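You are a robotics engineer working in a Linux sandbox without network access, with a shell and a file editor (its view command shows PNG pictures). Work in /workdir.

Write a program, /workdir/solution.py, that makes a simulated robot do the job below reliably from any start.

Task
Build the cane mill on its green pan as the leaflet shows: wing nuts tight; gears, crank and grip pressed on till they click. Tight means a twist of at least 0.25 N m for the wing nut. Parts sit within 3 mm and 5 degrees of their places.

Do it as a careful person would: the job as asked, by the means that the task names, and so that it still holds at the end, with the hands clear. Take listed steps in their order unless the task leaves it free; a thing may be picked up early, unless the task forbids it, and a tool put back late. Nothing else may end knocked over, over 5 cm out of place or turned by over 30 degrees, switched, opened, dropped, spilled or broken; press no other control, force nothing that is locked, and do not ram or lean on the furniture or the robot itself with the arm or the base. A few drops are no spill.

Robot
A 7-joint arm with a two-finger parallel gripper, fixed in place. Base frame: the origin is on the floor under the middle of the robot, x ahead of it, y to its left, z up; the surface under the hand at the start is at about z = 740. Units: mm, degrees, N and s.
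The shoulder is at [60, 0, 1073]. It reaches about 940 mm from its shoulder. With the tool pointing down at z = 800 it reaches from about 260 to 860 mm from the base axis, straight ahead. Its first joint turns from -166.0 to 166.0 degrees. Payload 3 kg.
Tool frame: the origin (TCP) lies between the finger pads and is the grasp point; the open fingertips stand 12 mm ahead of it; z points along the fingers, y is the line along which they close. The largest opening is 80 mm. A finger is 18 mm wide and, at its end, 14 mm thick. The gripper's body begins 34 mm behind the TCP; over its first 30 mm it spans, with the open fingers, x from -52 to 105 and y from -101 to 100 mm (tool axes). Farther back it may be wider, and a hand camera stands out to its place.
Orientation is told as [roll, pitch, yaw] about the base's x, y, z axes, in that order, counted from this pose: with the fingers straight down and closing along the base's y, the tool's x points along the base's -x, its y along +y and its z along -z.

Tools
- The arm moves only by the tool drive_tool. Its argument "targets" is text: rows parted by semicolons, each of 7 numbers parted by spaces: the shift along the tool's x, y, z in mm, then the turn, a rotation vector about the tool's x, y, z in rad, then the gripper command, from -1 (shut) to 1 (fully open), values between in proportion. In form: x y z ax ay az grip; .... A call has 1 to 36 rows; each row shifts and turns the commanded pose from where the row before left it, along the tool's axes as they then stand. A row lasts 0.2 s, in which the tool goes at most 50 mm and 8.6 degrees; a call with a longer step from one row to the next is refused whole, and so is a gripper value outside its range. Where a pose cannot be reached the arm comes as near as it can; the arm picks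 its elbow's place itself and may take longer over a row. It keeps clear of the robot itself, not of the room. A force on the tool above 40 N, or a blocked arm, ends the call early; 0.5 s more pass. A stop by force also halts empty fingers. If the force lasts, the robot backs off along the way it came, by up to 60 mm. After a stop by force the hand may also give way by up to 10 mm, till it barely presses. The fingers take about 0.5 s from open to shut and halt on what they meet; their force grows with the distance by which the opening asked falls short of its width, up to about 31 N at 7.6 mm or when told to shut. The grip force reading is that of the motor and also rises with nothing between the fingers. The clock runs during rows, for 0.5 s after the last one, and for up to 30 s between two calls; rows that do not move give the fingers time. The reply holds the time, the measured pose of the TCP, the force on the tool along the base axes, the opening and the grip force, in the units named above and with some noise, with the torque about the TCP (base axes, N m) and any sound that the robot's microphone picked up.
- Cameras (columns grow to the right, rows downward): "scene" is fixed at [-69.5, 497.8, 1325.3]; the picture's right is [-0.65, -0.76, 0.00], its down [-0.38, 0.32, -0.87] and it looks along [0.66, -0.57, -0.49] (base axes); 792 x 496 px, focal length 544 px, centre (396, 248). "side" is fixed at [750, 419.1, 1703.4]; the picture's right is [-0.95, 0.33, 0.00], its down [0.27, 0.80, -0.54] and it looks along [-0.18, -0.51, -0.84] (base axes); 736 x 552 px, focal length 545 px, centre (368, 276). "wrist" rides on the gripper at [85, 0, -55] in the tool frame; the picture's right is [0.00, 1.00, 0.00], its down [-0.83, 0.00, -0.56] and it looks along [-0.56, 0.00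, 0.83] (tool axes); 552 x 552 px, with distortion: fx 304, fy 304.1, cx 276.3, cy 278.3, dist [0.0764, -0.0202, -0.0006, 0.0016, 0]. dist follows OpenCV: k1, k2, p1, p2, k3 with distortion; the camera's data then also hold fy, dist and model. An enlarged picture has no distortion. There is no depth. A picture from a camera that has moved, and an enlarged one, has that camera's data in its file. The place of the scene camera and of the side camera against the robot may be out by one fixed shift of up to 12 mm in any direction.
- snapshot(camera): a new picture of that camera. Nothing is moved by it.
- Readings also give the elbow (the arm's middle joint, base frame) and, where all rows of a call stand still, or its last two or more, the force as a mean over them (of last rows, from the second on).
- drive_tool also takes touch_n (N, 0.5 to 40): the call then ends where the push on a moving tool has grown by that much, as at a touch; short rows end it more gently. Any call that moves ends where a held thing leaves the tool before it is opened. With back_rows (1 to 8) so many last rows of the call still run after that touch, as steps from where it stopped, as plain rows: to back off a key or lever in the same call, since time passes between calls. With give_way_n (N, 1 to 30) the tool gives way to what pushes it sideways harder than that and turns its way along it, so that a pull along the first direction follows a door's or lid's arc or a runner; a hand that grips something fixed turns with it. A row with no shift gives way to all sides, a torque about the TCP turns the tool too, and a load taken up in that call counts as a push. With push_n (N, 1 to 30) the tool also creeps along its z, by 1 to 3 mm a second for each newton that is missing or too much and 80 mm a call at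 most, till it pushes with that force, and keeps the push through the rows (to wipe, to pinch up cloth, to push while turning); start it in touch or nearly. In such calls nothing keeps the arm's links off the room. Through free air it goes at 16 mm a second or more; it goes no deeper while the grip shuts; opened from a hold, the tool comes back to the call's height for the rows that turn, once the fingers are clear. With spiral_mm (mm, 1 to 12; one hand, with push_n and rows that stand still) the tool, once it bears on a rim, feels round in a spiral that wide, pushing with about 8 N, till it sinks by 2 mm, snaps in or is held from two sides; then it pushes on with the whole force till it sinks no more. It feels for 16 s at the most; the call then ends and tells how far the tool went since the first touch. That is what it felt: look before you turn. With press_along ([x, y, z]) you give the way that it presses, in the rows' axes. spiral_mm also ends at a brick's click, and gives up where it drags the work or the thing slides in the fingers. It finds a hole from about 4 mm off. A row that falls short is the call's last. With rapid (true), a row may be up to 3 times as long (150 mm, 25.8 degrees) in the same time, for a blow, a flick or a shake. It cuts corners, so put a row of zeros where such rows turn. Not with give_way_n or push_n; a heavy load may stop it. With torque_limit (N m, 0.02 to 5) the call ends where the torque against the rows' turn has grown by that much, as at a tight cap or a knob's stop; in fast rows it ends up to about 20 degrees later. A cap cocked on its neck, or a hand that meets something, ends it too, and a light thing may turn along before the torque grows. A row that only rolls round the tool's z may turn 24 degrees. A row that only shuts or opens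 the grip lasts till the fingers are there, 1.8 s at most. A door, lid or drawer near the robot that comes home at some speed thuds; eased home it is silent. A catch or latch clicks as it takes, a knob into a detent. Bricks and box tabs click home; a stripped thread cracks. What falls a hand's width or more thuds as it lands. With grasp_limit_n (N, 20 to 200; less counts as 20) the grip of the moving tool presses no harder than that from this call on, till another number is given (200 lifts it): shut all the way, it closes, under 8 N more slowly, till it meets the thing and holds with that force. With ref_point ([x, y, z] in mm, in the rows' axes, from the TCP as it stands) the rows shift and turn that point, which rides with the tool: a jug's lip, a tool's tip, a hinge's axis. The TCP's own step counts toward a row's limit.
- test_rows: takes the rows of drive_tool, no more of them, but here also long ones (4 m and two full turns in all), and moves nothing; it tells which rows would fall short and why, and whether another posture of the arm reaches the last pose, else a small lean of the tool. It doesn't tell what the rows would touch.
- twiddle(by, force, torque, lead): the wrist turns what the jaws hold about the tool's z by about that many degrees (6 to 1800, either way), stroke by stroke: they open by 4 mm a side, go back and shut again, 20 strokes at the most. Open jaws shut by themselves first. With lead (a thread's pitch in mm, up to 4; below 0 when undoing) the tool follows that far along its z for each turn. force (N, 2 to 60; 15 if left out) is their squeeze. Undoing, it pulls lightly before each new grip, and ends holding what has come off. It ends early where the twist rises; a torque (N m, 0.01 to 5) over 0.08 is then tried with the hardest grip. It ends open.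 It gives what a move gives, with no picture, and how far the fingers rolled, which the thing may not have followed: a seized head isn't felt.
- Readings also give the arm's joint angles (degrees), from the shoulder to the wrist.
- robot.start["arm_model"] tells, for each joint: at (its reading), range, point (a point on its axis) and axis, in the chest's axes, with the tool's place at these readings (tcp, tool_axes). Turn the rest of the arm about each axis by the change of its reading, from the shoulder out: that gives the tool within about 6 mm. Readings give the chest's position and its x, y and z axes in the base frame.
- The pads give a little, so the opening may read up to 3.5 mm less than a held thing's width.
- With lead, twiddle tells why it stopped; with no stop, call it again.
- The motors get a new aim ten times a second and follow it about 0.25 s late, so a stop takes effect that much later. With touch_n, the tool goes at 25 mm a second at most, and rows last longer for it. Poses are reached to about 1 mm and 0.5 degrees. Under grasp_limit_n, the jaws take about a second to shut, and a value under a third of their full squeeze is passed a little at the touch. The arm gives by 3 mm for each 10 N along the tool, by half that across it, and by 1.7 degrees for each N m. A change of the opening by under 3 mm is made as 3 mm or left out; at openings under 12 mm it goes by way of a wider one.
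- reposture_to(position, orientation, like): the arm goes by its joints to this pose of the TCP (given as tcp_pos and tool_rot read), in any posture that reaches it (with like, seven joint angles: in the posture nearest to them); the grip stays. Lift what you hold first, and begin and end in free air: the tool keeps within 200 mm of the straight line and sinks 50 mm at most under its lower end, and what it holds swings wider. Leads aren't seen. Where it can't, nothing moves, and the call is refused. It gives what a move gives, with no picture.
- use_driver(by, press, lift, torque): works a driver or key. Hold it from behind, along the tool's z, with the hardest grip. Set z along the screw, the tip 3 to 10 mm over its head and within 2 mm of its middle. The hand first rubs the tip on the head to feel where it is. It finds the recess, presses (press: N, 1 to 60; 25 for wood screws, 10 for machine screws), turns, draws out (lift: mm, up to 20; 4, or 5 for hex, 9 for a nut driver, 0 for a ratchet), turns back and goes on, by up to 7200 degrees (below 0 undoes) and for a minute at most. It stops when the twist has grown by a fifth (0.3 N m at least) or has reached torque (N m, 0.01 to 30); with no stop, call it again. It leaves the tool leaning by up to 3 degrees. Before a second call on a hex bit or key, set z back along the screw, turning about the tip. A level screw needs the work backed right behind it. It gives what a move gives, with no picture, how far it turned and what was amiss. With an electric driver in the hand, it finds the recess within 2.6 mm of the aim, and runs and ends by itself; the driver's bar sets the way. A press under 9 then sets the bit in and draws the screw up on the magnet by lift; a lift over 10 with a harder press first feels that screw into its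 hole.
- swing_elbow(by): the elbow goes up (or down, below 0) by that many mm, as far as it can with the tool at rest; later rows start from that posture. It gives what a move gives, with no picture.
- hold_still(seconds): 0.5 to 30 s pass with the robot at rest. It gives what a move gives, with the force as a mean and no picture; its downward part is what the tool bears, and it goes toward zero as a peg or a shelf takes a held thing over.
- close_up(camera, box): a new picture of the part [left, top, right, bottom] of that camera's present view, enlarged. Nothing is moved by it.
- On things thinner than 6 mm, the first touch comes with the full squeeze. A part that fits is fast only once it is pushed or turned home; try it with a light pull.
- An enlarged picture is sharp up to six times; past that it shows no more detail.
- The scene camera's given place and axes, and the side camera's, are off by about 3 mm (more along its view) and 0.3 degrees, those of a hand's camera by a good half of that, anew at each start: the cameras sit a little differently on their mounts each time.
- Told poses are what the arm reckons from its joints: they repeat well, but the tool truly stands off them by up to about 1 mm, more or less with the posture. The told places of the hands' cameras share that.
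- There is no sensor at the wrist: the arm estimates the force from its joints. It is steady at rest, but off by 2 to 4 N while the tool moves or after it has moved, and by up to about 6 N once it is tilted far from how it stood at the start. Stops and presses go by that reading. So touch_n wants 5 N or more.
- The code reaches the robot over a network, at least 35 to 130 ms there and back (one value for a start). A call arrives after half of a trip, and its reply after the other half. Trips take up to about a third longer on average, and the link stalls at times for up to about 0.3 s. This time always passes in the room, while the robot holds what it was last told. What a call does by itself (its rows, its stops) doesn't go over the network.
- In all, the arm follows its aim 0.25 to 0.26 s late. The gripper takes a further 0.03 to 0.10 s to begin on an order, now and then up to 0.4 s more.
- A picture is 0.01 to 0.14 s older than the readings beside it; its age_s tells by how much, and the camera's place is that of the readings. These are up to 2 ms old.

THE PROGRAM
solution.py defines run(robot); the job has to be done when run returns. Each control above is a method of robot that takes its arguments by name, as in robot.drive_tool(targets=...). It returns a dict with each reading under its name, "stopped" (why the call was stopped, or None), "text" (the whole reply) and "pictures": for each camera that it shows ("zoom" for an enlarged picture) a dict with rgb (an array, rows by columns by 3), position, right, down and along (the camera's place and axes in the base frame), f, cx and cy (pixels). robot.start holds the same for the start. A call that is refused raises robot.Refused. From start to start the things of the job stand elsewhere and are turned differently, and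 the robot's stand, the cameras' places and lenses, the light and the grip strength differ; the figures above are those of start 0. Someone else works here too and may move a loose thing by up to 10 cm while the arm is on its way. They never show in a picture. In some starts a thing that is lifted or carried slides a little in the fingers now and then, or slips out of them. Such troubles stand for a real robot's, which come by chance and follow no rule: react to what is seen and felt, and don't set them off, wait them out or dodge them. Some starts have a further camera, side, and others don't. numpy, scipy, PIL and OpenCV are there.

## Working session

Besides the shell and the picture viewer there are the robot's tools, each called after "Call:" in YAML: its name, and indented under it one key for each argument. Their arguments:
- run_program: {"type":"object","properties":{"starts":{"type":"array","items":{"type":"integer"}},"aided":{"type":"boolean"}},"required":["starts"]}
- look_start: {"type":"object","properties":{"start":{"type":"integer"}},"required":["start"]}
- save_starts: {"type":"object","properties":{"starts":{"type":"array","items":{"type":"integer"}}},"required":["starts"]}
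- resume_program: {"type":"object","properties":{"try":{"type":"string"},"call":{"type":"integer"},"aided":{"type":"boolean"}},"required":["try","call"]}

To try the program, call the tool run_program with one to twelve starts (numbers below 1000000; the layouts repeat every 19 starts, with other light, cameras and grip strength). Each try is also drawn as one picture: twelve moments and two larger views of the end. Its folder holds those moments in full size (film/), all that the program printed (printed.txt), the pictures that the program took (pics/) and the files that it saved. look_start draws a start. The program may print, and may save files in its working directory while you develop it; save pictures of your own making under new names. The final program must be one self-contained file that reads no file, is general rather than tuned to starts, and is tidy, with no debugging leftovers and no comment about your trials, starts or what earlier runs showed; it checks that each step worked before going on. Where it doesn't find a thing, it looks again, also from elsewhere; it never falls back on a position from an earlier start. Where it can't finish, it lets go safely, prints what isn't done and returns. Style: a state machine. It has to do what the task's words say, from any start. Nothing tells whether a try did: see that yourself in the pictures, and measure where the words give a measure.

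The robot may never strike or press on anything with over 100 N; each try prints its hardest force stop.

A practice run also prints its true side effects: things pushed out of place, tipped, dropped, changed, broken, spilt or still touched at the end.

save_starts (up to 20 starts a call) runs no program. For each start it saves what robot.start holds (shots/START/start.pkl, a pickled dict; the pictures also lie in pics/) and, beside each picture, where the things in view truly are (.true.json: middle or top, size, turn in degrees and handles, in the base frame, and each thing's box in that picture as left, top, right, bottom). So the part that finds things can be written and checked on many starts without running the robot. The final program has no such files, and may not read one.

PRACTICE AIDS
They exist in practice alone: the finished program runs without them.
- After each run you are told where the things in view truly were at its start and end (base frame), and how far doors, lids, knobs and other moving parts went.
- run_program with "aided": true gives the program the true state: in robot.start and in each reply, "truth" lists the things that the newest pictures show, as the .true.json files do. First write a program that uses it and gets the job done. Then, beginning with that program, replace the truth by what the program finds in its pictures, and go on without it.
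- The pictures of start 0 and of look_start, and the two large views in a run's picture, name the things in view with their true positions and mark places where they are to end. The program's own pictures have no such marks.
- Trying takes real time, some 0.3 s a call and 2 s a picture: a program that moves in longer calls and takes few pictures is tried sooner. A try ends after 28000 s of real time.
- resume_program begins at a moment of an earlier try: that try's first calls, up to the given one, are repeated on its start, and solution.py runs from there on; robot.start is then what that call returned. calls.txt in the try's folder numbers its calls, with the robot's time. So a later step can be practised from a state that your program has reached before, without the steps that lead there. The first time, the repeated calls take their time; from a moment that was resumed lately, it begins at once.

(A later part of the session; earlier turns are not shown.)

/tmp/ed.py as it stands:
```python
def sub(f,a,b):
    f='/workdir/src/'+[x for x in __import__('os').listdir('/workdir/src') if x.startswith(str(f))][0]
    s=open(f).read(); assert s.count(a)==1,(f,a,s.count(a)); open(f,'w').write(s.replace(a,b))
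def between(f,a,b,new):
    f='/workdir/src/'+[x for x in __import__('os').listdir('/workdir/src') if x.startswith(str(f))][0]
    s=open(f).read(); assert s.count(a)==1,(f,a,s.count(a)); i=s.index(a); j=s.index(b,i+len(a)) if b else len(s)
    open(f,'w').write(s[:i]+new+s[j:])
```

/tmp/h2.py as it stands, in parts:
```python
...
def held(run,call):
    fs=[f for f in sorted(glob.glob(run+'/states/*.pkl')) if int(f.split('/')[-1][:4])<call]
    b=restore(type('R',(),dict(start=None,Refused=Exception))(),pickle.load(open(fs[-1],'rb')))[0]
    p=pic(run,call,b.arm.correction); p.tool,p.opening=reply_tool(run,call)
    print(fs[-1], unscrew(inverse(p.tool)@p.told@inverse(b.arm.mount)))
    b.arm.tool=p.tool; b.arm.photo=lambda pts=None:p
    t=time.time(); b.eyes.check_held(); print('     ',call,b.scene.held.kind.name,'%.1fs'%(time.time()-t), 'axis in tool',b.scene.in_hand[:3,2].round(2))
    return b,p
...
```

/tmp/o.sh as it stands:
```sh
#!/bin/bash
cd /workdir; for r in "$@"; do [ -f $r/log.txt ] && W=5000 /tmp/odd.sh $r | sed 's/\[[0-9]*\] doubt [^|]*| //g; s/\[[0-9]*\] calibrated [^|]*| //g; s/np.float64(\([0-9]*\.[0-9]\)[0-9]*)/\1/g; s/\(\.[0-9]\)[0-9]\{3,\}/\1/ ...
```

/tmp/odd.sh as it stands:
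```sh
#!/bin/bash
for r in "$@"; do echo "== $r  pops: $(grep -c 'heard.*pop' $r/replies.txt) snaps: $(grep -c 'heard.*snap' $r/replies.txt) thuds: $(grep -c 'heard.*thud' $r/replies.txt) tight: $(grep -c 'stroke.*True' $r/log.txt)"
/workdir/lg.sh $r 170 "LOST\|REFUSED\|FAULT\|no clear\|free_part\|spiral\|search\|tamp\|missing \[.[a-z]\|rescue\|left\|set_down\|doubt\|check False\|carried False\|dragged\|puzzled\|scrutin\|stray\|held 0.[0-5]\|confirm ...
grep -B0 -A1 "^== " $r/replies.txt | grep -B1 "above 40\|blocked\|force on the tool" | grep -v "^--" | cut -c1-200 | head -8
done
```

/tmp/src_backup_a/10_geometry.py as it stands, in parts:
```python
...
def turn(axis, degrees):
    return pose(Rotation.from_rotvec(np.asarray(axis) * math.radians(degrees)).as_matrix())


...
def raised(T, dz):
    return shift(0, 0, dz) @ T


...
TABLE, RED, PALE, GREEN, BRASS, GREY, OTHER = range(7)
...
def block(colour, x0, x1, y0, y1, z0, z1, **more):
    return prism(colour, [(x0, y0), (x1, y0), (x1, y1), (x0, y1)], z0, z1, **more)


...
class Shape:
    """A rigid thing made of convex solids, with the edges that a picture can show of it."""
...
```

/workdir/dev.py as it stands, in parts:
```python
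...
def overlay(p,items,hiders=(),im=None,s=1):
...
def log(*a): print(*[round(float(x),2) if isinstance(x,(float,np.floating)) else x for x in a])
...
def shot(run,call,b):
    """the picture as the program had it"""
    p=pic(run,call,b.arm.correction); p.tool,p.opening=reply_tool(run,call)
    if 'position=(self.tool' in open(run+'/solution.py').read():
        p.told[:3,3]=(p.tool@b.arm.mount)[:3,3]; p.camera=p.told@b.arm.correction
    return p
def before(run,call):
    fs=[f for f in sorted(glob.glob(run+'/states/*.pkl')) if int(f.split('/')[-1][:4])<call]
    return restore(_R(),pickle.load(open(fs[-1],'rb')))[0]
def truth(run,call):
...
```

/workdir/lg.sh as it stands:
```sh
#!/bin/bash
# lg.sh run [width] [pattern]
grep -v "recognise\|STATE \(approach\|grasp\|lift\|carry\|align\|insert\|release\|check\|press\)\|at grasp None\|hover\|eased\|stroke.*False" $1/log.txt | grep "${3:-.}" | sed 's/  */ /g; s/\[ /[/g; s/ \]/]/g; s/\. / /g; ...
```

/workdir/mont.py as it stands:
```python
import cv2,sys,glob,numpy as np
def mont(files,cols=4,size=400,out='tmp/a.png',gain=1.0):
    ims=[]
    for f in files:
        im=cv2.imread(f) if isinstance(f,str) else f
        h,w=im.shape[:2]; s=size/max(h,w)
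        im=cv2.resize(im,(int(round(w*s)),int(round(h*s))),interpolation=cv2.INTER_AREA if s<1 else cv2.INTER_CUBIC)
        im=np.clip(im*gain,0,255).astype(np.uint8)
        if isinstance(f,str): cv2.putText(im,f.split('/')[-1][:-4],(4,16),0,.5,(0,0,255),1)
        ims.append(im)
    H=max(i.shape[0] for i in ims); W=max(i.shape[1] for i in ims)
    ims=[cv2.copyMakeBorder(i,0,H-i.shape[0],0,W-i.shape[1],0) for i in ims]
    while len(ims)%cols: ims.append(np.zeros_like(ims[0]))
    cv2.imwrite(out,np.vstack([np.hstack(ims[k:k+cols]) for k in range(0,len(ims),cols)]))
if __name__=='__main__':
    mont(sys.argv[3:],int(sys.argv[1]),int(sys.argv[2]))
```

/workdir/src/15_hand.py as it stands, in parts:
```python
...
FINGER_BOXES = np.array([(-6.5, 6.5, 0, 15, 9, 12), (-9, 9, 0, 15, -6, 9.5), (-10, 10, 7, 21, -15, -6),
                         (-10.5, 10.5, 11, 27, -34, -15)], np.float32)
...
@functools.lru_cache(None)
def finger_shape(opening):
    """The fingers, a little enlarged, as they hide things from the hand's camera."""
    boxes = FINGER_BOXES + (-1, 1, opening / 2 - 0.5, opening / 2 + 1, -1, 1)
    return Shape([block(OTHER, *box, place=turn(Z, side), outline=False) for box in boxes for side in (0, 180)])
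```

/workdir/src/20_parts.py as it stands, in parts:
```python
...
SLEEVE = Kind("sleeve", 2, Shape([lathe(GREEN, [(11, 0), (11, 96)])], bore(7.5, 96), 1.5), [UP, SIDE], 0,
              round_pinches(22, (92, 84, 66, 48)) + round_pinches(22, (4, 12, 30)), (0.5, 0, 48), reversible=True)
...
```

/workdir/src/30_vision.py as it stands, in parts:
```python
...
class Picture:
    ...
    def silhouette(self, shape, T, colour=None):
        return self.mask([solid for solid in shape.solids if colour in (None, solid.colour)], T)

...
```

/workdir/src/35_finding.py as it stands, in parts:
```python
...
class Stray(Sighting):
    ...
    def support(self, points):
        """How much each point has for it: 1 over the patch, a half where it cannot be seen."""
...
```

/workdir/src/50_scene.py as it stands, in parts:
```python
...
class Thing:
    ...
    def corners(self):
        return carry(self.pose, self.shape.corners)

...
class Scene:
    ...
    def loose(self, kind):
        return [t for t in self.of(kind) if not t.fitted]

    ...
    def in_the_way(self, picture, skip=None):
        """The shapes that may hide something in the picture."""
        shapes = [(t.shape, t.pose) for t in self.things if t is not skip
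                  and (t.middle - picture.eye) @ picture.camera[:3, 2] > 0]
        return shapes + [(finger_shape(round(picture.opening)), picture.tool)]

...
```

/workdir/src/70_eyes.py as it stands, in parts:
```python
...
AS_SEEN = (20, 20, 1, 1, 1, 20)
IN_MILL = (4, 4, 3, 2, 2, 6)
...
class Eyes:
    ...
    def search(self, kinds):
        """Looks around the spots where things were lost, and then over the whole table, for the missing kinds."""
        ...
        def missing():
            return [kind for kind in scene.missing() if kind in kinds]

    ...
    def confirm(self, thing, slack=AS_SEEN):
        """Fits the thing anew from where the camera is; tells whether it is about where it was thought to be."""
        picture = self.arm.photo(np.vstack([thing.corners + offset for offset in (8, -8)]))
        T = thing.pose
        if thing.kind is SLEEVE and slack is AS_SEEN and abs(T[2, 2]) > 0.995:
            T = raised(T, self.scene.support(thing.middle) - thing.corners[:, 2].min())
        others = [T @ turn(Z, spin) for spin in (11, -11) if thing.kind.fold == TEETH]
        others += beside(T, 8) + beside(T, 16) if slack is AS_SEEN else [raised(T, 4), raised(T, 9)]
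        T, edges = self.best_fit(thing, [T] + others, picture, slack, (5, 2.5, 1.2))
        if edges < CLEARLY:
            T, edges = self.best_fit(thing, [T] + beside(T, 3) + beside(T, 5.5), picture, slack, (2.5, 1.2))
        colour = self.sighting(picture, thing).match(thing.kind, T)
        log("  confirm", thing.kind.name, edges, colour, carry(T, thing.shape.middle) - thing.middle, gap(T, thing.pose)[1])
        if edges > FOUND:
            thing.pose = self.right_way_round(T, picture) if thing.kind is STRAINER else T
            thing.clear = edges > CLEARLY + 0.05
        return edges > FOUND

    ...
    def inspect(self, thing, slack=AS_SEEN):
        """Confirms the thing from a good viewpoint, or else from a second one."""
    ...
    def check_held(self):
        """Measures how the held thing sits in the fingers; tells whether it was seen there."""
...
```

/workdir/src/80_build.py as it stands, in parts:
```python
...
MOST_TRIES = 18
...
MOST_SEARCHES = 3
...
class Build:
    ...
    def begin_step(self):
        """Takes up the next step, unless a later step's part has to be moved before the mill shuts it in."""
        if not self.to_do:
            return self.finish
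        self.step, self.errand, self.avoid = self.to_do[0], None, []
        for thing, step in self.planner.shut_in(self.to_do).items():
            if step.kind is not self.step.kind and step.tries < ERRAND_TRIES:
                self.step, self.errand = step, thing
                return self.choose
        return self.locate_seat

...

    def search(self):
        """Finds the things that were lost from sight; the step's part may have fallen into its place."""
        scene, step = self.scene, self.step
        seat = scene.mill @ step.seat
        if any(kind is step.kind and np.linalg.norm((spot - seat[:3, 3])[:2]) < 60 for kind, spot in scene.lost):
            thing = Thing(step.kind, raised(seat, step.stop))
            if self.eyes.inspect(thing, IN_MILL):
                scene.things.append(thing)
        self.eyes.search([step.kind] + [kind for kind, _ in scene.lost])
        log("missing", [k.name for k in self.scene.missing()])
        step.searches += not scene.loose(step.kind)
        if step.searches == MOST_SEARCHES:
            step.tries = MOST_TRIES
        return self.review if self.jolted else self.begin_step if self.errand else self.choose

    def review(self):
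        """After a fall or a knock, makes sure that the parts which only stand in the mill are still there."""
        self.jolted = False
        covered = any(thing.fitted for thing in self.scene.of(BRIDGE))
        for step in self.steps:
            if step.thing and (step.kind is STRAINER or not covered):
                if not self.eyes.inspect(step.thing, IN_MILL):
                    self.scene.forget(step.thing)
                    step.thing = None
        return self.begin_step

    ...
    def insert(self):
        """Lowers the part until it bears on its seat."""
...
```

Call:
run_program:
  starts: [32,33,34,35,36,37,49,38]
  aided: true

```text
start 32: the program ran to its end; ended at 1046 s after 701 calls; force stops 1, the hardest at 40 N; side effects: none; picture: runs/030_start32/film.png
truly, at the start (base frame, mm): side roller middle [817.0, 458.0, 810.0], turned -128.0 degrees; side roller middle [764.0, 403.0, 767.0], turned -90.0 degrees; drive roller middle [367.0, 283.0, 822.0], turned 29.0 degrees; spacer sleeve middle [469.0, 442.0, 796.0], turned -108.0 degrees; spacer sleeve middle [444.0, 366.0, 796.0], turned -108.0 degrees; mill bridge middle [615.0, -293.0, 750.0], turned -89.0 degrees; juice strainer middle [391.0, 107.0, 756.0], turned 113.0 degrees; wing nut middle [734.0, 271.0, 751.0], turned 15.0 degrees; wing nut middle [447.0, 534.0, 751.0], turned 148.0 degrees; brass gear middle [713.0, -134.0, 754.0], turned -176.0 degrees; steel gear middle [706.0, 98.0, 752.0], turned 21.0 degrees; steel gear middle [443.0, -224.0, 752.0], turned -32.0 degrees; mill crank middle [545.0, -304.0, 752.0], turned -87.0 degrees; crank grip middle [786.0, -206.0, 754.0], turned -175.0 degrees; peg board middle [457.0, 404.0,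 754.0], turned -108.0 degrees
truly, at the end (base frame, mm): side roller middle [582.0, 44.0, 852.0], turned -11.0 degrees; side roller middle [582.0, 156.0, 852.0], turned 124.0 degrees; drive roller middle [582.0, 99.0, 865.0], turned -57.0 degrees; spacer sleeve middle [582.0, -25.0, 828.0], turned 74.0 degrees; spacer sleeve middle [582.0, 225.0, 828.0], turned 73.0 degrees; mill bridge middle [582.0, 100.0, 886.0], turned -90.0 degrees; juice strainer middle [511.0, 101.0, 786.0], turned 109.0 degrees; wing nut middle [582.0, -25.0, 907.0], turned 5.0 degrees; wing nut middle [582.0, 225.0, 907.0], turned 142.0 degrees; brass gear middle [583.0, 99.0, 911.0], turned 39.0 degrees; steel gear middle [582.0, 44.0, 910.0], turned 6.0 degrees; steel gear middle [582.0, 156.0, 910.0], turned -157.0 degrees; mill crank middle [583.0, 45.0, 946.0], turned -90.0 degrees; crank grip middle [582.0, -12.0, 966.0], turned -18.0 degrees
Done.

start 33: the program ran to its end; ended at 1204 s after 803 calls; force stops 0; side effects: none; picture: runs/030_start33/film.png
truly, at the start (base frame, mm): side roller middle [718.0, 429.0, 767.0], turned 175.0 degrees; side roller middle [848.0, 217.0, 810.0], turned 19.0 degrees; drive roller middle [562.0, 126.0, 767.0], turned 82.0 degrees; spacer sleeve middle [554.0, 323.0, 796.0], turned -104.0 degrees; spacer sleeve middle [535.0, 245.0, 796.0], turned -104.0 degrees; mill bridge middle [704.0, -519.0, 750.0], turned -92.0 degrees; juice strainer middle [743.0, -54.0, 756.0], turned -6.0 degrees; wing nut middle [486.0, 16.0, 751.0], turned -79.0 degrees; wing nut middle [472.0, 125.0, 751.0], turned -77.0 degrees; brass gear middle [396.0, -362.0, 754.0], turned -25.0 degrees; steel gear middle [780.0,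 -136.0, 752.0], turned 99.0 degrees; steel gear middle [566.0, -504.0, 752.0], turned 110.0 degrees; mill crank middle [461.0, -103.0, 752.0], turned -98.0 degrees; crank grip middle [828.0, -439.0, 754.0], turned 89.0 degrees
truly, at the end (base frame, mm): side roller middle [632.0, -44.0, 852.0], turned -46.0 degrees; side roller middle [632.0, -156.0, 852.0], turned 141.0 degrees; drive roller middle [632.0, -100.0, 865.0], turned 22.0 degrees; spacer sleeve middle [633.0, -225.0, 828.0], turned -157.0 degrees; spacer sleeve middle [632.0, 24.0, 828.0], turned 141.0 degrees; mill bridge middle [632.0, -100.0, 886.0], turned -90.0 degrees; juice strainer middle [561.0, -100.0, 786.0], turned -23.0 degrees; wing nut middle [632.0, 25.0, 907.0], turned -141.0 degrees; wing nut middle [632.0, -225.0, 907.0], turned 77.0 degrees; brass gear middle [632.0, -100.0, 911.0], turned 73.0 degrees; steel gear middle [633.0, -156.0, 910.0], turned 9.0 degrees; steel gear middle [632.0, -44.0, 910.0], turned -89.0 degrees; mill crank middle [631.0, -154.0, 947.0], turned -90.0 degrees; crank grip middle [631.0, -211.0, 967.0], turned -98.0 degrees
Done.

start 34: the program ran to its end; ended at 964 s after 644 calls; force stops 0; side effects: none; picture: runs/030_start34/film.png
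truly, at the start (base frame, mm): side roller middle [846.0, 211.0, 810.0], turned -157.0 degrees; side roller middle [729.0, 60.0, 810.0], turned -12.0 degrees; drive roller middle [411.0, 124.0, 822.0], turned -108.0 degrees; spacer sleeve middle [500.0, 275.0, 796.0], turned -84.0 degrees; spacer sleeve middle [509.0, 196.0, 796.0], turned -84.0 degrees; mill bridge middle [716.0, -413.0, 750.0], turned -80.0 degrees; juice strainer middle [348.0, -95.0, 756.0], turned 100.0 degrees; wing nut middle [768.0, 129.0, 751.0], turned -176.0 degrees; wing nut middle [686.0, -25.0, 751.0], turned -112.0 degrees; brass gear middle [405.0, -273.0, 754.0], turned 54.0 degrees; steel gear middle [449.0, -448.0, 752.0], turned -55.0 degrees; steel gear middle [584.0, -492.0, 752.0], turned 149.0 degrees; mill crank middle [589.0, -339.0, 752.0], turned 107.0 degrees; crank grip middle [400.0, -559.0, 754.0], turned 155.0 degrees
truly, at the end (base frame, mm): side roller middle [582.0, -156.0, 852.0], turned -39.0 degrees; side roller middle [582.0, -44.0, 852.0], turned 179.0 degrees; drive roller middle [582.0, -100.0, 865.0], turned -133.0 degrees; spacer sleeve middle [583.0, -225.0, 828.0], turned 120.0 degrees; spacer sleeve middle [582.0, 25.0, 828.0], turned 131.0 degrees; mill bridge middle [582.0, -99.0, 886.0], turned 90.0 degrees; juice strainer middle [511.0, -100.0, 786.0], turned 113.0 degrees; wing nut middle [582.0, -225.0, 907.0], turned 113.0 degrees; wing nut middle [582.0, 25.0, 907.0], turned -124.0 degrees; brass gear middle [582.0, -100.0, 911.0], turned -25.0 degrees; steel gear middle [582.0, -44.0, 910.0], turned -57.0 degrees; steel gear middle [582.0, -156.0, 910.0], turned -122.0 degrees; mill crank middle [582.0, -154.0, 947.0], turned -90.0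 degrees; crank grip middle [583.0, -210.0, 967.0], turned -75.0 degrees
Done.

start 35: the program ran to its end; ended at 1112 s after 731 calls; force stops 0; side effects: none; picture: runs/030_start35/film.png
truly, at the start (base frame, mm): side roller middle [123.0, 685.0, 810.0], turned -62.0 degrees; side roller middle [201.0, 633.0, 810.0], turned 25.0 degrees; drive roller middle [449.0, 732.0, 822.0], turned 81.0 degrees; spacer sleeve middle [187.0, 754.0, 796.0], turned -47.0 degrees; spacer sleeve middle [242.0, 696.0, 796.0], turned -47.0 degrees; mill bridge middle [749.0, 373.0, 750.0], turned -40.0 degrees; juice strainer middle [223.0, 465.0, 756.0], turned 91.0 degrees; wing nut middle [241.0, 550.0, 751.0], turned -150.0 degrees; wing nut middle [60.0, 780.0, 751.0], turned 4.0 degrees; brass gear middle [742.0, 192.0, 754.0], turned 114.0 degrees; steel gear middle [293.0, 397.0, 752.0], turned 87.0 degrees; steel gear middle [600.0, 99.0, 752.0], turned -6.0 degrees; mill crank middle [551.0, 613.0, 752.0], turned 160.0 degrees; crank grip middle [434.0, 215.0, 754.0], turned 5.0 degrees
truly, at the end (base frame, mm): side roller middle [522.0, 443.0, 852.0], turned -161.0 degrees; side roller middle [443.0, 522.0, 852.0], turned -176.0 degrees; drive roller middle [483.0, 483.0, 865.0], turned -111.0 degrees; spacer sleeve middle [570.0, 394.0, 828.0], turned -108.0 degrees; spacer sleeve middle [393.0, 571.0, 828.0], turned -39.0 degrees; mill bridge middle [483.0, 483.0, 886.0], turned 135.0 degrees; juice strainer middle [433.0, 432.0, 786.0], turned -168.0 degrees; wing nut middle [394.0, 571.0, 907.0], turned -95.0 degrees; wing nut middle [570.0, 394.0, 907.0], turned -115.0 degrees; brass gear middle [484.0, 482.0, 911.0],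 turned -12.0 degrees; steel gear middle [443.0, 522.0, 910.0], turned -12.0 degrees; steel gear middle [522.0, 443.0, 910.0], turned 17.0 degrees; mill crank middle [521.0, 444.0, 947.0], turned -45.0 degrees; crank grip middle [561.0, 404.0, 967.0], turned -31.0 degrees
Done.

start 36: the program ran to its end; ended at 1135 s after 734 calls; force stops 0; side effects: none; picture: runs/030_start36/film.png
truly, at the start (base frame, mm): side roller middle [874.0, 324.0, 767.0], turned 90.0 degrees; side roller middle [759.0, 301.0, 767.0], turned 54.0 degrees; drive roller middle [355.0, 130.0, 822.0], turned -97.0 degrees; spacer sleeve middle [516.0, 329.0, 796.0], turned -82.0 degrees; spacer sleeve middle [527.0, 250.0, 796.0], turned -82.0 degrees; mill bridge middle [651.0, -435.0, 750.0], turned -48.0 degrees; juice strainer middle [438.0, 349.0, 756.0], turned -64.0 degrees; wing nut middle [504.0, 468.0, 751.0], turned 138.0 degrees; wing nut middle [715.0, 194.0, 751.0], turned -12.0 degrees; brass gear middle [473.0, -438.0, 754.0], turned -36.0 degrees; steel gear middle [434.0, 66.0, 752.0], turned -179.0 degrees; steel gear middle [678.0, 77.0, 752.0], turned -116.0 degrees; mill crank middle [393.0, -143.0, 752.0], turned 144.0 degrees; crank grip middle [624.0, -223.0, 754.0], turned -111.0 degrees
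truly, at the end (base frame, mm): side roller middle [582.0, -56.0, 852.0], turned 180.0 degrees; side roller middle [582.0, 56.0, 852.0], turned 39.0 degrees; drive roller middle [582.0, 0.0, 865.0], turned -108.0 degrees; spacer sleeve middle [582.0, -125.0, 828.0], turned -63.0 degrees; spacer sleeve middle [582.0, 125.0, 828.0], turned 112.0 degrees; mill bridge middle [582.0, 0.0, 886.0], turned 90.0 degrees; juice strainer middle [511.0, 0.0, 786.0], turned 66.0 degrees; wing nut middle [582.0, 125.0, 907.0], turned -139.0 degrees; wing nut middle [582.0, -125.0, 907.0], turned -40.0 degrees; brass gear middle [582.0, -1.0, 911.0], turned 140.0 degrees; steel gear middle [582.0, 55.0, 910.0], turned -122.0 degrees; steel gear middle [581.0, -56.0, 910.0], turned 172.0 degrees; mill crank middle [583.0, -55.0, 947.0], turned -90.0 degrees; crank grip middle [583.0, -112.0, 966.0], turned -29.0 degrees
Done.

start 37: the program ran to its end; ended at 1373 s after 860 calls; force stops 0; side effects: none; picture: runs/030_start37/film.png
truly, at the start (base frame, mm): side roller middle [769.0, 212.0, 767.0], turned -72.0 degrees; side roller middle [732.0, 274.0, 810.0], turned -6.0 degrees; drive roller middle [550.0, 31.0, 822.0], turned 28.0 degrees; spacer sleeve middle [553.0, 221.0, 796.0], turned -79.0 degrees; spacer sleeve middle [568.0, 142.0, 796.0], turned -79.0 degrees; mill bridge middle [724.0, -459.0, 750.0], turned -108.0 degrees; juice strainer middle [458.0, 186.0, 756.0], turned 114.0 degrees; wing nut middle [418.0, -248.0, 751.0], turned 146.0 degrees; wing nut middle [409.0, -79.0, 751.0], turned -30.0 degrees; brass gear middle [354.0, -384.0, 754.0], turned 164.0 degrees; steel gear middle [711.0, -196.0, 752.0], turned 92.0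 degrees; steel gear middle [499.0, -586.0, 752.0], turned -119.0 degrees; mill crank middle [597.0, -472.0, 752.0], turned 94.0 degrees; crank grip middle [388.0, -601.0, 754.0], turned 31.0 degrees
truly, at the end (base frame, mm): side roller middle [582.0, -256.0, 852.0], turned -71.0 degrees; side roller middle [582.0, -144.0, 852.0], turned -90.0 degrees; drive roller middle [582.0, -200.0, 865.0], turned 72.0 degrees; spacer sleeve middle [582.0, -75.0, 828.0], turned -106.0 degrees; spacer sleeve middle [582.0, -325.0, 828.0], turned 79.0 degrees; mill bridge middle [582.0, -200.0, 886.0], turned 90.0 degrees; juice strainer middle [511.0, -200.0, 786.0], turned 152.0 degrees; wing nut middle [582.0, -75.0, 907.0], turned 74.0 degrees; wing nut middle [582.0, -325.0, 907.0], turned 101.0 degrees; brass gear middle [583.0, -201.0, 911.0], turned -57.0 degrees; steel gear middle [582.0, -144.0, 910.0], turned -91.0 degrees; steel gear middle [582.0, -257.0, 910.0], turned -91.0 degrees; mill crank middle [582.0, -254.0, 947.0], turned -90.0 degrees; crank grip middle [582.0, -311.0, 967.0], turned -91.0 degrees; peg board middle [561.0, 182.0, 754.0], turned -79.0 degrees
Done.

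start 49: the simulator could not run this start; take another

start 38: the program ran to its end; ended at 1494 s after 1024 calls; force stops 0; side effects: none; picture: runs/030_start38/film.png
truly, at the start (base frame, mm): side roller middle [791.0, 204.0, 810.0], turned -142.0 degrees; side roller middle [760.0, -29.0, 810.0], turned -33.0 degrees; drive roller middle [717.0, 63.0, 822.0], turned 119.0 degrees; spacer sleeve middle [606.0, 293.0, 796.0], turned -78.0 degrees; spacer sleeve middle [622.0, 215.0, 796.0], turned -78.0 degrees; mill bridge middle [701.0, -474.0, 750.0], turned -97.0 degrees; juice strainer middle [443.0, 120.0, 756.0], turned -113.0 degrees; wing nut middle [404.0, 269.0, 751.0], turned -48.0 degrees; wing nut middle [464.0, -109.0, 751.0], turned -134.0 degrees; brass gear middle [420.0, -386.0, 754.0], turned -168.0 degrees; steel gear middle [412.0, -490.0, 752.0], turned 95.0 degrees; steel gear middle [558.0, -641.0, 752.0], turned -70.0 degrees; mill crank middle [480.0, -239.0, 752.0], turned 108.0 degrees; crank grip middle [596.0, -458.0, 754.0], turned -101.0 degrees; peg board middle [614.0, 254.0, 754.0], turned -78.0 degrees; roller rack middle [695.0, 230.0, 749.0], turned -90.0 degrees
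truly, at the end (base frame, mm): side roller middle [632.0, -156.0, 852.0], turned -3.0 degrees; side roller middle [632.0, -44.0, 852.0], turned -31.0 degrees; drive roller middle [632.0, -101.0, 865.0], turned -127.0 degrees; spacer sleeve middle [632.0, -225.0, 828.0], turned 163.0 degrees; spacer sleeve middle [632.0, 25.0, 828.0], turned 123.0 degrees; mill bridge middle [632.0, -100.0, 886.0], turned -90.0 degrees; juice strainer middle [561.0, -100.0, 786.0], turned -146.0 degrees; wing nut middle [632.0, -225.0, 907.0], turned 55.0 degrees; wing nut middle [632.0, 25.0, 907.0], turned -77.0 degrees; brass gear middle [632.0, -102.0, 911.0], turned -156.0 degrees; steel gear middle [632.0, -44.0, 910.0], turned 139.0 degrees; steel gear middle [632.0, -156.0, 910.0], turned 106.0 degrees; mill crank middle [633.0, -156.0, 946.0], turned -90.0 degrees; crank grip middle [633.0, -212.0, 966.0], turned -92.0 degrees
Done.
```

```bash
/tmp/o.sh runs/030_start32 runs/030_start33 runs/030_start34 runs/030_start35 runs/030_start36 runs/030_start37 runs/030_start49 runs/030_start38
```

```text
== runs/030_start32  pops: 0 snaps: 5 thuds: 0 tight: 2
[130] set_down side roller | [571] c steel gear 0.03 | [573] c steel gear 0.0 | [578] c steel gear 0.0 | [578] search steel gear | [591] scrutinised steel gear 0.78 0.79 (0.0, 0.1) | [666] set_down grip | 
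== runs/030_start33  pops: 0 snaps: 5 thuds: 1 tight: 2
[72] puzzled bridge 0.33 [703.1 -496.9 752.2] 0.96 3 [707 -496.7 727.3] | [93] rescue grasp at [-10.4 -2.2 29.1] span 61.88 tilt [47.4] drag None | [101] at grasp stopped in row 10 | [111] set_down grip | [196] set_down side roller | [463] LOST slip 0.0 [426.8 -47.3 816.4] | [465] search wing nut | [676] free_part steel gear | [709] set_down crank | [728] LOST slip 0.0 [485.3 -209.6 969.7] | [730] search crank | 
== runs/030_start34  pops: 0 snaps: 5 thuds: 0 tight: 2
[353] c wing nut 0.0 | [355] c wing nut 0.0 | [357] c wing nut 0.0 | [357] search wing nut | [374] scrutinised wing nut 0.78 0.78 (0.2, 0.7) | 
== runs/030_start35  pops: 0 snaps: 5 thuds: 0 tight: 2
[138] LOST slip 0.0 [238.9 608.1 899.6] | [140] search side roller | [544] LOST slip 0.0 [550.1 613.3 785.8] | [546] search crank | [639] set_down crank | [654] scrutinised crank 0.66 0.66 (0.0, 0.1) | [664] set_down crank | 
== runs/030_start36  pops: 0 snaps: 5 thuds: 0 tight: 2
[123] no clear route -10.17 | [157] set_down side roller | [503] LOST slip 0.0 [479.9 -303.1 823.5] | [505] search brass gear | [522] c brass gear 0.0 | [524] c brass gear 0.02 | [524] search brass gear | [537] scrutinised brass gear 0.79 0.79 (0.0, 0.2) | [646] set_down crank | [697] set_down grip | 
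== runs/030_start37  pops: 0 snaps: 5 thuds: 0 tight: 2
[50] puzzled bridge 0.0 [740.2 -460.1 738.7] 84.78 3 [739.4 -458.6 715.6] | [176] free_part side roller | [183] free_part side roller | [184] spiral None | [186] free_part side roller | [193] free_part side roller | [194] spiral | [214] LOST slip 0.0 [568.4 71.3 830.8] | [216] search sleeve | [255] rescue grasp at [-3.9 0 92] span 22.0 tilt [0.1] drag [-120 0 0] | [262] dragged None [-1.1 0.6 -0.1] | [287] LOST slip 0.0 [582.3 -324.7 881] | [289] search sleeve | [312] c sleeve 0.47 | [322] scrutinised sleeve 0.35 0.52 (24.9, 18.6) | [328] c sleeve 0.41 | [332] c sleeve 0.46 | [344] scrutinised sleeve 0.41 0.48 (23.5, 7.9) | [352] c sleeve 0.42 | [356] c sleeve 0.46 | [370] scrutinised sleeve 0.48 0.53 (15.9, 11.8) | [651] LOST slip 0.0 [355.4 -385.5 788.4] | [653] search brass gear | [699] LOST slip 0.0 [712.6 -195.3 787.7] | [701] search steel gear | [793] set_down crank | 
== runs/030_start38  pops: 0 snaps: 5 thuds: 2 tight: 2
[164] LOST slip 0.0 [776.8 104.5 1079.7] | [166] search side roller | [181] LOST slip 0.0 [739.2 -6.8 803.3] | [183] search side roller | [206] no clear route -1.72 | [235] LOST slip 0.0 [577.2 120.2 830.8] | [237] search sleeve | [300] LOST slip 0.0 [632.9 -225.2 918.9] | [302] search sleeve | [322] c sleeve 0.45 | [340] scrutinised sleeve 0.45 0.54 (21.1, 7.7) | [360] scrutinised sleeve 0.46 0.53 (20.8, 6.4) | [368] c sleeve 0.46 | [378] scrutinised sleeve 0.46 0.52 (20.4, 13.9) | [398] scrutinised sleeve 0.43 0.47 (19.7, 2.5) | [416] scrutinised sleeve 0.31 0.49 (18.7, 3.1) | [434] scrutinised sleeve 0.46 0.57 (23.6, 9.5) | [454] scrutinised sleeve 0.44 0.46 (11.7, 36.8) | [474] free_part sleeve | [481] free_part sleeve | [482] spiral None | [487] c sleeve 0.4 | [489] c sleeve 0.13 | [493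] c sleeve 0.35 | [493] check False 0.0 0.0 0.0 False | [493] search sleeve | [497] c sleeve 0.19 
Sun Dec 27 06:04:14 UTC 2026
```

```bash
cd /workdir; cat > /tmp/s.sh <<'EOF'
#!/bin/bash
cd /workdir; echo "== $1"; ./lg.sh runs/$1 ${W:-150} | grep -v posture | awk -F'[][]' -v A=$2 -v B=$3 '$2>=A && $2<=B' | sed "s/; the commanded pose is now the measured one//; s/np.float64(\([0-9]*\.[0-9]\)[0-9]*)/\1/g; s/\(\.[0-9][0-9]\)[0-9]\{3,\}/\1/g" | grep -v "${X:-^$}"
EOF
chmod +x /tmp/s.sh; /tmp/s.sh 030_start37 283 395; grep "recognise" runs/030_start37/log.txt | awk -F'[][]' '$2>=287 && $2<=395'; python3 - <<'EOF'
import sys; sys.path.insert(0,'/tmp'); from c import *
for run,cs in (('runs/030_start37',(293,312,356,380,400)),('runs/030_start38',(305,322,454,497,520,560))):
  for c in cs: print(run,c,[(t['centre'],t.get('tilt')) for t in truth(run,c) if 'sleeve' in t['name']])
EOF
```

```text
== 030_start37
[283] held 0.82 [-0.1 -0.6 0.1] [0 -0.4 0]
[287] recover sleeve
[287] LOST stopped in row 24: the held thing left the tool 0.0 [582.3 -324.7 881]
[289] search sleeve
[294] confirm sleeve 0.85 0.0 [-0.3 0.3 0.7] 0.2
[294] missing []
[294] review sleeve
[297] confirm strainer 0.88 0.0 [0.3 0.3 -0.1] 0.05
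[297] holes 0.36 1.0
[299] confirm drive roller 0.85 0.0 [-0.2 1 0.2] 0.13
[301] confirm side roller 0.87 0.0 [-0.1 -0.3 0.4] 0.53
[303] confirm side roller 0.87 0.0 [0.3 -0.3 0.6] 0.12
[307] confirm sleeve 0.78 0.0 [-0.4 -0.3 0.9] 0.37
[307] begin_step sleeve
[307] locate_seat sleeve
[307] choose sleeve
[312] confirm sleeve 0.47 0.0 [1.4 -2 -40.6] 0.28
[322] scrutinised sleeve 0.35 0.52 (24.9, 18.60)
[322] move 3.11 True grasp at [2.3 -0.7 93.8] w 22 tilt [51.8] at [582.5 -325.2 812.9]
[326] confirm sleeve 0.52 0.0 [-0.4 -0.2 -25] 0.75
[326] choose sleeve
[328] confirm sleeve 0.41 0.0 [-0.5 -0.3 -0.2] 2.54
[332] confirm sleeve 0.46 0.0 [-1 0 0.1] 0.08
[344] scrutinised sleeve 0.41 0.48 (23.5, 7.94)
[344] move 3.19 True grasp at [1.6 -1.8 93.8] w 22 tilt [51.6] at [582.2 -325.1 811.4]
[350] confirm sleeve 0.56 0.0 [-0.4 -0.4 -23.4] 5.67
[350] choose sleeve
[352] confirm sleeve 0.42 0.0 [3.3 0 -0.2] 1.24
[356] confirm sleeve 0.46 0.0 [-1.2 0.3 -0.1] 0.83
[370] scrutinised sleeve 0.48 0.53 (15.9, 11.80)
[370] move 2.99 True grasp at [1 -2.2 93.8] w 22 tilt [52.7] at [580.3 -325.4 804]
[373] confirm sleeve 0.56 0.0 [1 0 -16.1] 8.22
[373] choose sleeve
[375] confirm sleeve 0.69 0.0 [0.3 1.1 0] 12.83
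[376] move 3.73 True grasp at [2 -0.6 94.1] w 22 tilt [45.1] at [581.6 -324.4 787.9]
[379] confirm sleeve 0.57 0.0 [0.5 -0.6 0.1] 0.15
[382] width 20.5 22 34.8 [0.5 -0.7 0.1]
[385] held 0.89 [0.5 0.2 29.6] [0.2 -0.1 -0.1]
[387] carried True True tilt [45] 20.1 None
[388] held 0.89 [-0.3 -0.1 0] [-0.1 -0.1 0]
[393] held 0.86 [0.1 0.2 0] [0 0.1 -0.1]
[393] inserted None 0.66 10.37 0.36 [0.5 -0.9 -1.5] [-0.3 -0.1 0.1] []
[3 2s]   recognise base 1.06 0.65 [ 558. -203.  828.] 1.0
[30 46s]   recognise side roller 1.14 0.69 [734. 271. 810.] 0.55
[31 46s]   recognise strainer 1.25 0.87 [459. 183. 756.] 1.0
[35 55s]   recognise bridge 1.21 0.74 [ 723. -461.  750.] 0.66
[39 61s]   recognise side roller 1.24 0.78 [731. 272. 810.] 1.0
runs/030_start37 293 [([582.0, -75.0, 828.0], 0), ([582.0, -326.0, 985.0], 0)]
runs/030_start37 312 [([582.0, -75.0, 828.0], 0), ([582.0, -325.0, 828.0], 0)]
runs/030_start37 356 [([582.0, -75.0, 828.0], 0), ([582.0, -325.0, 828.0], 0)]
runs/030_start37 380 [([582.0, -75.0, 828.0], 0), ([582.0, -325.0, 828.0], 0)]
runs/030_start37 400 [([582.0, -75.0, 828.0], 0), ([582.0, -325.0, 828.0], 0)]
runs/030_start38 305 [([632.0, -225.0, 828.0], 0), ([632.0, 25.0, 828.0], 0)]
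runs/030_start38 322 [([632.0, -225.0, 828.0], 0), ([632.0, 25.0, 828.0], 0)]
runs/030_start38 454 [([632.0, -225.0, 828.0], 0), ([632.0, 25.0, 828.0], 0)]
runs/030_start38 497 [([723.0, -212.0, 750.0], 90), ([632.0, 25.0, 828.0], 0)]
runs/030_start38 520 [([387.0, 96.0, 773.0], 90), ([632.0, 25.0, 828.0], 0)]
runs/030_start38 560 [([632.0, -224.0, 986.0], 180), ([632.0, 25.0, 828.0], 0)]
```

```bash
cd /workdir; /tmp/s.sh 030_start38 454 500 | tail -32; /tmp/s.sh 030_start37 165 200; /tmp/s.sh 030_start36 116 130;  /tmp/s.sh 030_start33 72 116
```

```text
== 030_start38
[454] scrutinised sleeve 0.44 0.46 (11.7, 36.83)
[454] move 3.49 True grasp at [1.4 -1.6 94.1] w 22 tilt [45] at [631.5 -226.4 788.2]
[460] confirm sleeve 0.59 0.0 [0.9 0.9 0.1] 0.65
[463] width 21.4 22 33.2 [1.1 -1 -0.8]
[466] held 0.74 [-9.5 -11.1 17] [-5.9 -5 -0.4]
[468] carried True True tilt [52.8] 21.4 None
[469] held 0.68 [-0.2 -0.7 -3.4] [-0.6 -0.6 -0.1]
[474] held 0.73 [-0.1 0.1 3.8] [-8.6 -7.6 -0.1]
[474] inserted None 6.16 12.94 11.47 [3.9 2.3 -0.9] [0.1 0 0] []
[474] free_part sleeve
[476] held 0.73 [0.2 0.8 -0.3] [0.8 0.7 0.1]
[481] held 0.76 [0.2 0.4 0] [0.4 0.4 0.3]
[481] inserted stopped in row 19: 7.53 73.75 0.92 [1.8 0.6 0.3] [-0.1 0.3 0.3] []
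[481] free_part sleeve
[482] spiral None
[484] held 0.78 [0.2 0.6 0] [0.6 0.5 0.3]
[484] inserted None 15.64 9.8 0.79 [0 1.5 -2.6] [0 -0.1 -0.1] []
[487] confirm sleeve 0.4 0.0 [5 5.1 9.6] 0.37
[489] confirm sleeve 0.13 0.0 [0.3 0 -0.2] 0.07
[493] confirm sleeve 0.35 0.0 [3.1 -5.8 9] 0.62
[493] check False 0.0 0.0 0.0 False
[493] search sleeve
[497] confirm sleeve 0.19 0.0 [0.9 -6.5 -0.3] 0.3
== 030_start37
[165] held 0.78 [-0.2 0.1 5.6] [-0.1 4.8 -0.3]
[170] carried True True tilt [94.9] 11.3 None
[171] held 0.76 [0.5 -0.1 0.2] [0.1 -0.8 0.5]
[176] held 0.77 [-0.3 -0.1 0.1] [0 0.4 -0.1]
[176] inserted stopped in row 4: 0.96 11.73 0.46 [-1.2 0.9 2.5] [-0.2 0.3 0.1] []
[176] free_part side roller
[178] held 0.78 [0.2 0 0.2] [0 -0.2 -0.3]
[183] held 0.78 [-0.3 0 -0.1] [0 0.4 0.4]
[183] inserted stopped in row 4: 0.9 12.04 0.5 [-2.4 -0.2 1.7] [-0.3 0.3 0.1] []
[183] free_part side roller
[184] spiral None
[186] held 0.79 [-1.2 -0.3 1.1] [0 1.8 0.4]
[186] inserted stopped in row 2: 4.5 11.95 1.81 [-3 -0.9 1.7] [-0.2 0.1 0.1] []
[186] free_part side roller
[188] held 0.78 [-0.2 0.1 0.1] [0 0.1 -0.1]
[193] held 0.77 [-0.7 -0.1 0.2] [0 0.8 0.2]
[193] inserted stopped in row 4: 2.28 12.14 1.21 [-1.7 -1.2 0.7] [-0.2 0.1 0.1] []
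[193] free_part side roller
[194] spiral stopped in row 8: it sank and bears again, or is held from two sides
[196] held 0.77 [-1.6 -0.2 0.9] [0 2.5 -0.5]
[196] inserted stopped in row 2: 11.56 0.75 4.49 [-1.8 1.1 1.5] [-0.3 0.2 0] []
[199] confirm side roller 0.8 0.0 [-0.4 -0.1 0.3] 0.29
[199] check True 0.4 0.32 0.28 False
[199] begin_step side roller
[199] locate_seat sleeve
[199] choose sleeve
== 030_start36
[118] confirm side roller 0.89 0.78 [-0.5 -0.5 0.4] 0.14
[121] width 11.3 12 28.6 [1.5 0.7 1.1]
[123] held 0.88 [0.4 -0.5 0] [0 -0.1 -0.3]
[123] no clear route -10.17
[129] carried True True tilt [74.8] 11.3 None
[130] held 0.88 [0.1 0 0.1] [0 -0.2 -0.1]
== 030_start33
[72] puzzled bridge 0.33 [703.1 -496.9 752.2] 0.96 3 [707 -496.7 727.3]
[72] doubt 1 [700.8 -525.6 755]
[75] missing []
[87] calibrated [1.6 -0.7 3.8 -0.4 -0.2 -0.3] [631 -99.7 740.2]
[87] begin_step 
[87] choose grip
[92] confirm grip 0.92 0.99 [0.1 -0.7 -0.1] 0.25
[93] improvise grip
[93] rescue grasp at [-10.4 -2.2 29.1] span 61.88 tilt [47.4] drag None
[99] confirm grip 0.91 0.99 [1.3 0.7 0.1] 0.17
[101] at grasp stopped in row 10: the force on the tool changed by as much as was asked; the commanded pose now lies on the row's line, as far along a
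[102] width 58.6 58.0 33.8 [-3.3 2 1.8]
[104] held 0.85 [-1.1 -1.3 -1.7] [3.9 4 7.3]
[111] carried True False tilt [37.9] 57.5 None
[111] set_down grip
[112] held 0.88 [0.6 -0.2 -0.5] [-2.3 0.8 1.4]
[114] set down stopped in row 6: 0.38 [0.3 -1 2.9]
[114] leave grip
[116] begin_step grip
[116] locate_seat strainer
[116] choose strainer
```

```bash
cd /workdir; cat /tmp/h2.py; python3 /tmp/h2.py 30 37 165 171 176 196; /tmp/s.sh 030_start37 145 165
```

```text
import sys; sys.path.insert(0,'/tmp'); from c import *
import re
def reply_tool(run,call):
    txt=open(run+'/replies.txt').read().split('\n== ')
    best=None
    for t in txt:
        t=t.lstrip('= ')
        n=int(t.split()[0])
        if n>=call: break
        m=re.search(r'tcp_pos: (\[.*?\])\ntool_rot: (\[.*?\])',t)
        if m: best=(eval(m[1]),eval(m[2]),float(re.search(r'grip_width: ([\d.]+)',t)[1]))
    return tool_pose(best[0],*best[1][::-1]),best[2]
def held(run,call):
    fs=[f for f in sorted(glob.glob(run+'/states/*.pkl')) if int(f.split('/')[-1][:4])<call]
    b=restore(type('R',(),dict(start=None,Refused=Exception))(),pickle.load(open(fs[-1],'rb')))[0]
    p=pic(run,call,b.arm.correction); p.tool,p.opening=reply_tool(run,call)
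    print(fs[-1], unscrew(inverse(p.tool)@p.told@inverse(b.arm.mount)))
    b.arm.tool=p.tool; b.arm.photo=lambda pts=None:p
    t=time.time(); b.eyes.check_held(); print('     ',call,b.scene.held.kind.name,'%.1fs'%(time.time()-t), 'axis in tool',b.scene.in_hand[:3,2].round(2))
    return b,p
if __name__=='__main__':
    run=glob.glob('runs/%03d_start%s'%(int(sys.argv[1]),sys.argv[2]))[0]; ims=[]
    for c in sys.argv[3:]:
        b,p=held(run,int(c)); ims.append(overlay(p,[(b.scene.held.shape,b.scene.held.pose)],b.scene.in_the_way(p,b.scene.held)))
    mont(ims,4,460)
runs/030_start37/states/0163_lift.pkl [-1.84  0.97  0.31 -0.    0.    0.  ]
  held 0.75 [-2.03 -1.41 -0.13] [-0.07  0.17 -0.44]
      165 side roller 0.7s axis in tool [ 1. -0.  0.]
runs/030_start37/states/0170_align.pkl [ 0.17  1.21 -0.04 -0.    0.   -0.  ]
  held 0.76 [ 0.55 -0.9   0.31] [ 0.17 -0.74  0.67]
      171 side roller 0.7s axis in tool [1.   0.   0.07]
runs/030_start37/states/0174_insert.pkl [ 0.03  1.27 -0.27 -0.    0.   -0.  ]
  held 0.75 [-0.55 -0.93  0.06] [0.16 0.45 0.73]
      176 side roller 0.7s axis in tool [1.   0.   0.08]
runs/030_start37/states/0194_insert.pkl [-0.06  1.49 -0.33 -0.    0.   -0.  ]
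  held 0.79 [ 4.11 -0.39 -0.37] [ 0.25 -1.28  0.71]
      196 side roller 0.6s axis in tool [0.99 0.   0.1 ]
== 030_start37
[145] held 0.8 [-0.3 -0.2 0] [-0.3 -0.1 0.4]
[150] held 0.8 [0.4 0.3 0.3] [0.5 0.6 0.2]
[150] inserted stopped in row 6: 1.35 0.16 0.73 [-0.4 0.9 -1.7] [-0.1 -0.1 0] []
[153] confirm side roller 0.8 0.0 [0.5 0.3 0.4] 0.46
[153] check True 1.02 0.37 0.46 False
[153] begin_step side roller
[153] locate_seat side roller
[153] choose side roller
[155] confirm side roller 0.83 0.98 [1.6 0.6 -0.2] 0.29
[156] move 6.71 True grasp at [-3 0 106] w 12 tilt [0.1] at [770.4 211.2 766.5]
[160] confirm side roller 0.86 0.8 [-0.7 1 0.5] 0.02
[163] width 11.3 12 34.9 [-2.1 0.3 1.6]
[165] held 0.78 [-0.2 0.1 5.6] [-0.1 4.8 -0.3]
```

View /workdir/tmp/a.png

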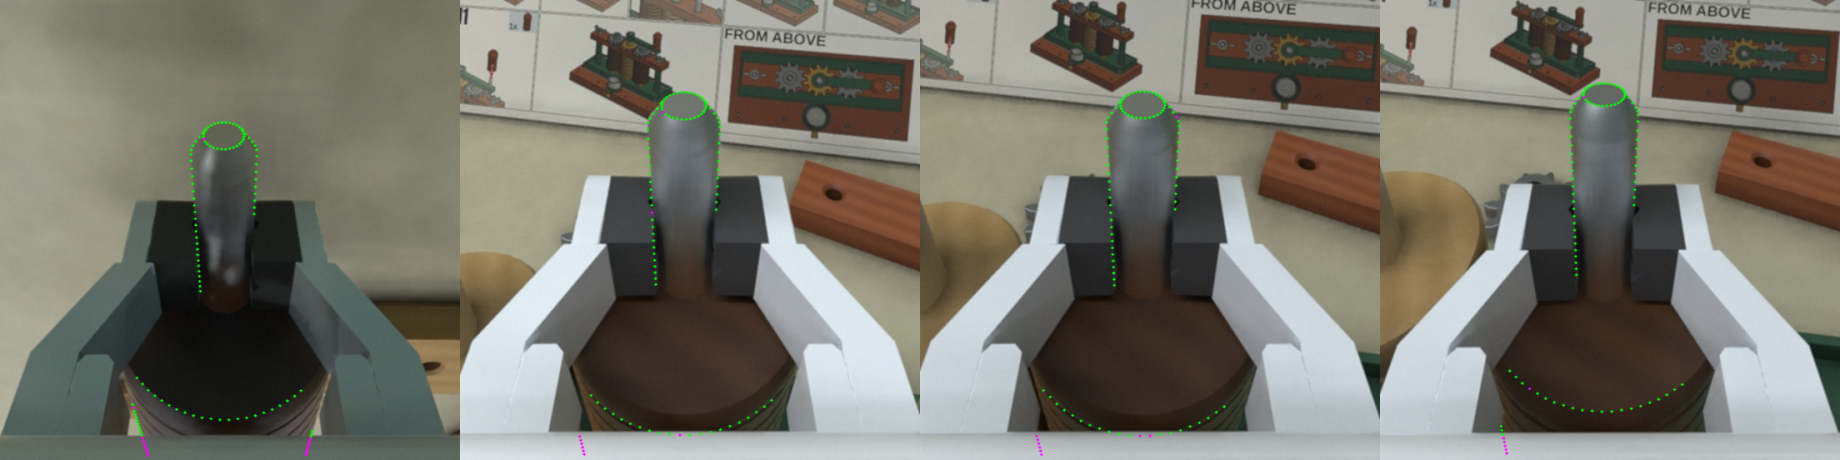

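```bash
cd /workdir; python3 - <<'EOF'
import sys; sys.path.insert(0,'/tmp')
from ed import *
between('15','def finger_shape(opening):',None,'''def hand_shape(opening):
    """The fingers, a little enlarged, and the front of the hand, as they hide things from its camera."""
    boxes = FINGER_BOXES + (-1, 1, opening / 2 - 0.5, opening / 2 + 1, -1, 1)
    return Shape([block(OTHER, *box, place=turn(Z, side), outline=False) for box in boxes for side in (0, 180)]
                 + [block(OTHER, -19, 19, -101, 101, -45, -33, outline=False)])
''')
sub('50','finger_shape(','hand_shape(')
sub('70','''        if thing.kind is SLEEVE and slack is AS_SEEN and abs(T[2, 2]) > 0.995:
            T = raised(T, self.scene.support(thing.middle) - thing.corners[:, 2].min())
''','''        afloat = thing.corners[:, 2].min() - self.scene.support(thing.middle)
        if thing.kind is SLEEVE and abs(T[2, 2]) > 0.995 and afloat < 20:
            T = raised(T, -afloat)
''')
between('80','    def search(self):','    def review(self):','''    def search(self):
        """Finds the things that were lost from sight; the step's part may have fallen into its place."""
        scene, step = self.scene, self.step
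        seat = scene.mill @ step.seat
        if any(kind is step.kind and np.linalg.norm((spot - seat[:3, 3])[:2]) < 60 for kind, spot in scene.lost):
            thing = Thing(step.kind, raised(seat, step.stop))
            if not self.errand and self.eyes.inspect(thing, IN_MILL) and thing.clear:
                scene.things.append(thing)
                self.thing, self.place, self.misses = thing, seat, 0
                return self.check
        self.eyes.search([step.kind] + [kind for kind, _ in scene.lost])
        log("missing", [k.name for k in self.scene.missing()])
        step.searches += not scene.loose(step.kind)
        if step.searches == MOST_SEARCHES:
            step.tries = MOST_TRIES
        return self.begin_step if self.errand or self.jolted else self.choose

''')
sub('80','''        if not self.to_do:
            return self.finish
        self.step, self.errand''','''        if self.jolted:
            return self.review
        if not self.to_do:
            return self.finish
        self.step, self.errand''')
EOF
grep -n "finger_shape" -r src dev.py exp /tmp/*.py | head -3
cat > /tmp/h3.py <<'EOF'
import sys; sys.path.insert(0,'/tmp'); from c import *
run=glob.glob('runs/%03d_start%s'%(int(sys.argv[1]),sys.argv[2]))[0]; ims=[]
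for c in map(int,sys.argv[3:]):
    b=before(run,c); p=shot(run,c,b); b.arm.tool=p.tool; b.arm.photo=lambda pts=None:p
    b.eyes.check_held(); print('    ',c,b.scene.in_hand[:3,2].round(2))
    ims.append(overlay(p,[(b.scene.held.shape,b.scene.held.pose)],b.scene.in_the_way(p,b.scene.held)))
    m=p.silhouette(hand_shape(round(p.opening)),p.tool); ims[-1][cv2.Canny(m*255,50,100)>0]=(0,0,255)
mont(ims,4,460)
EOF
python3 /tmp/h3.py 30 37 165 171 176 196
```

```text
/tmp/c2.py:8:    s=Sighting(p,tint,[(finger_shape(80),p.tool)]); im=PAL[s.labels]; im[s.covered]//=2
/tmp/c3.py:7:    best=max((fit(card(),shift(g[0]+dx,g[1]+dy,740)@turn(Z,g[2])@turn(X,-25),w,(100,100,1,.5,2,8),(20,10,5,3),hiders=lambda p:[(finger_shape(80),p.tool)] if p.tool is not None else []) for dx in (-20,0,20,40) for dy in range(-100,60,15)),key=lambda a:a[1])
/tmp/c4.py:7:    best=max((fit(card(),shift(g[0]+dx,g[1]+dy,740)@turn(Z,g[2])@turn(X,-28),w,(100,100,1,2,.3,8),(10,5,3,2),hiders=lambda p:[(finger_shape(80),p.tool)] if p.tool is not None else []) for dx in (-20,-10,0,10,20) for dy in (-20,-10,0,10,20)),key=lambda a:a[1])
  held 0.82 [-0.48  0.04  0.04] [-0.11  0.13 -0.2 ]
     165 [ 1. -0.  0.]
  held 0.81 [ 0.6  -0.09  0.21] [ 0.08 -0.88  0.48]
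     171 [ 1.   -0.    0.07]
  held 0.8 [-0.17 -0.03  0.11] [0.07 0.28 0.37]
     176 [1.   0.   0.07]
  held 0.82 [ 4.45  0.63 -0.19] [ 0.06 -1.45 -0.46]
     196 [0.99 0.   0.1 ]
```

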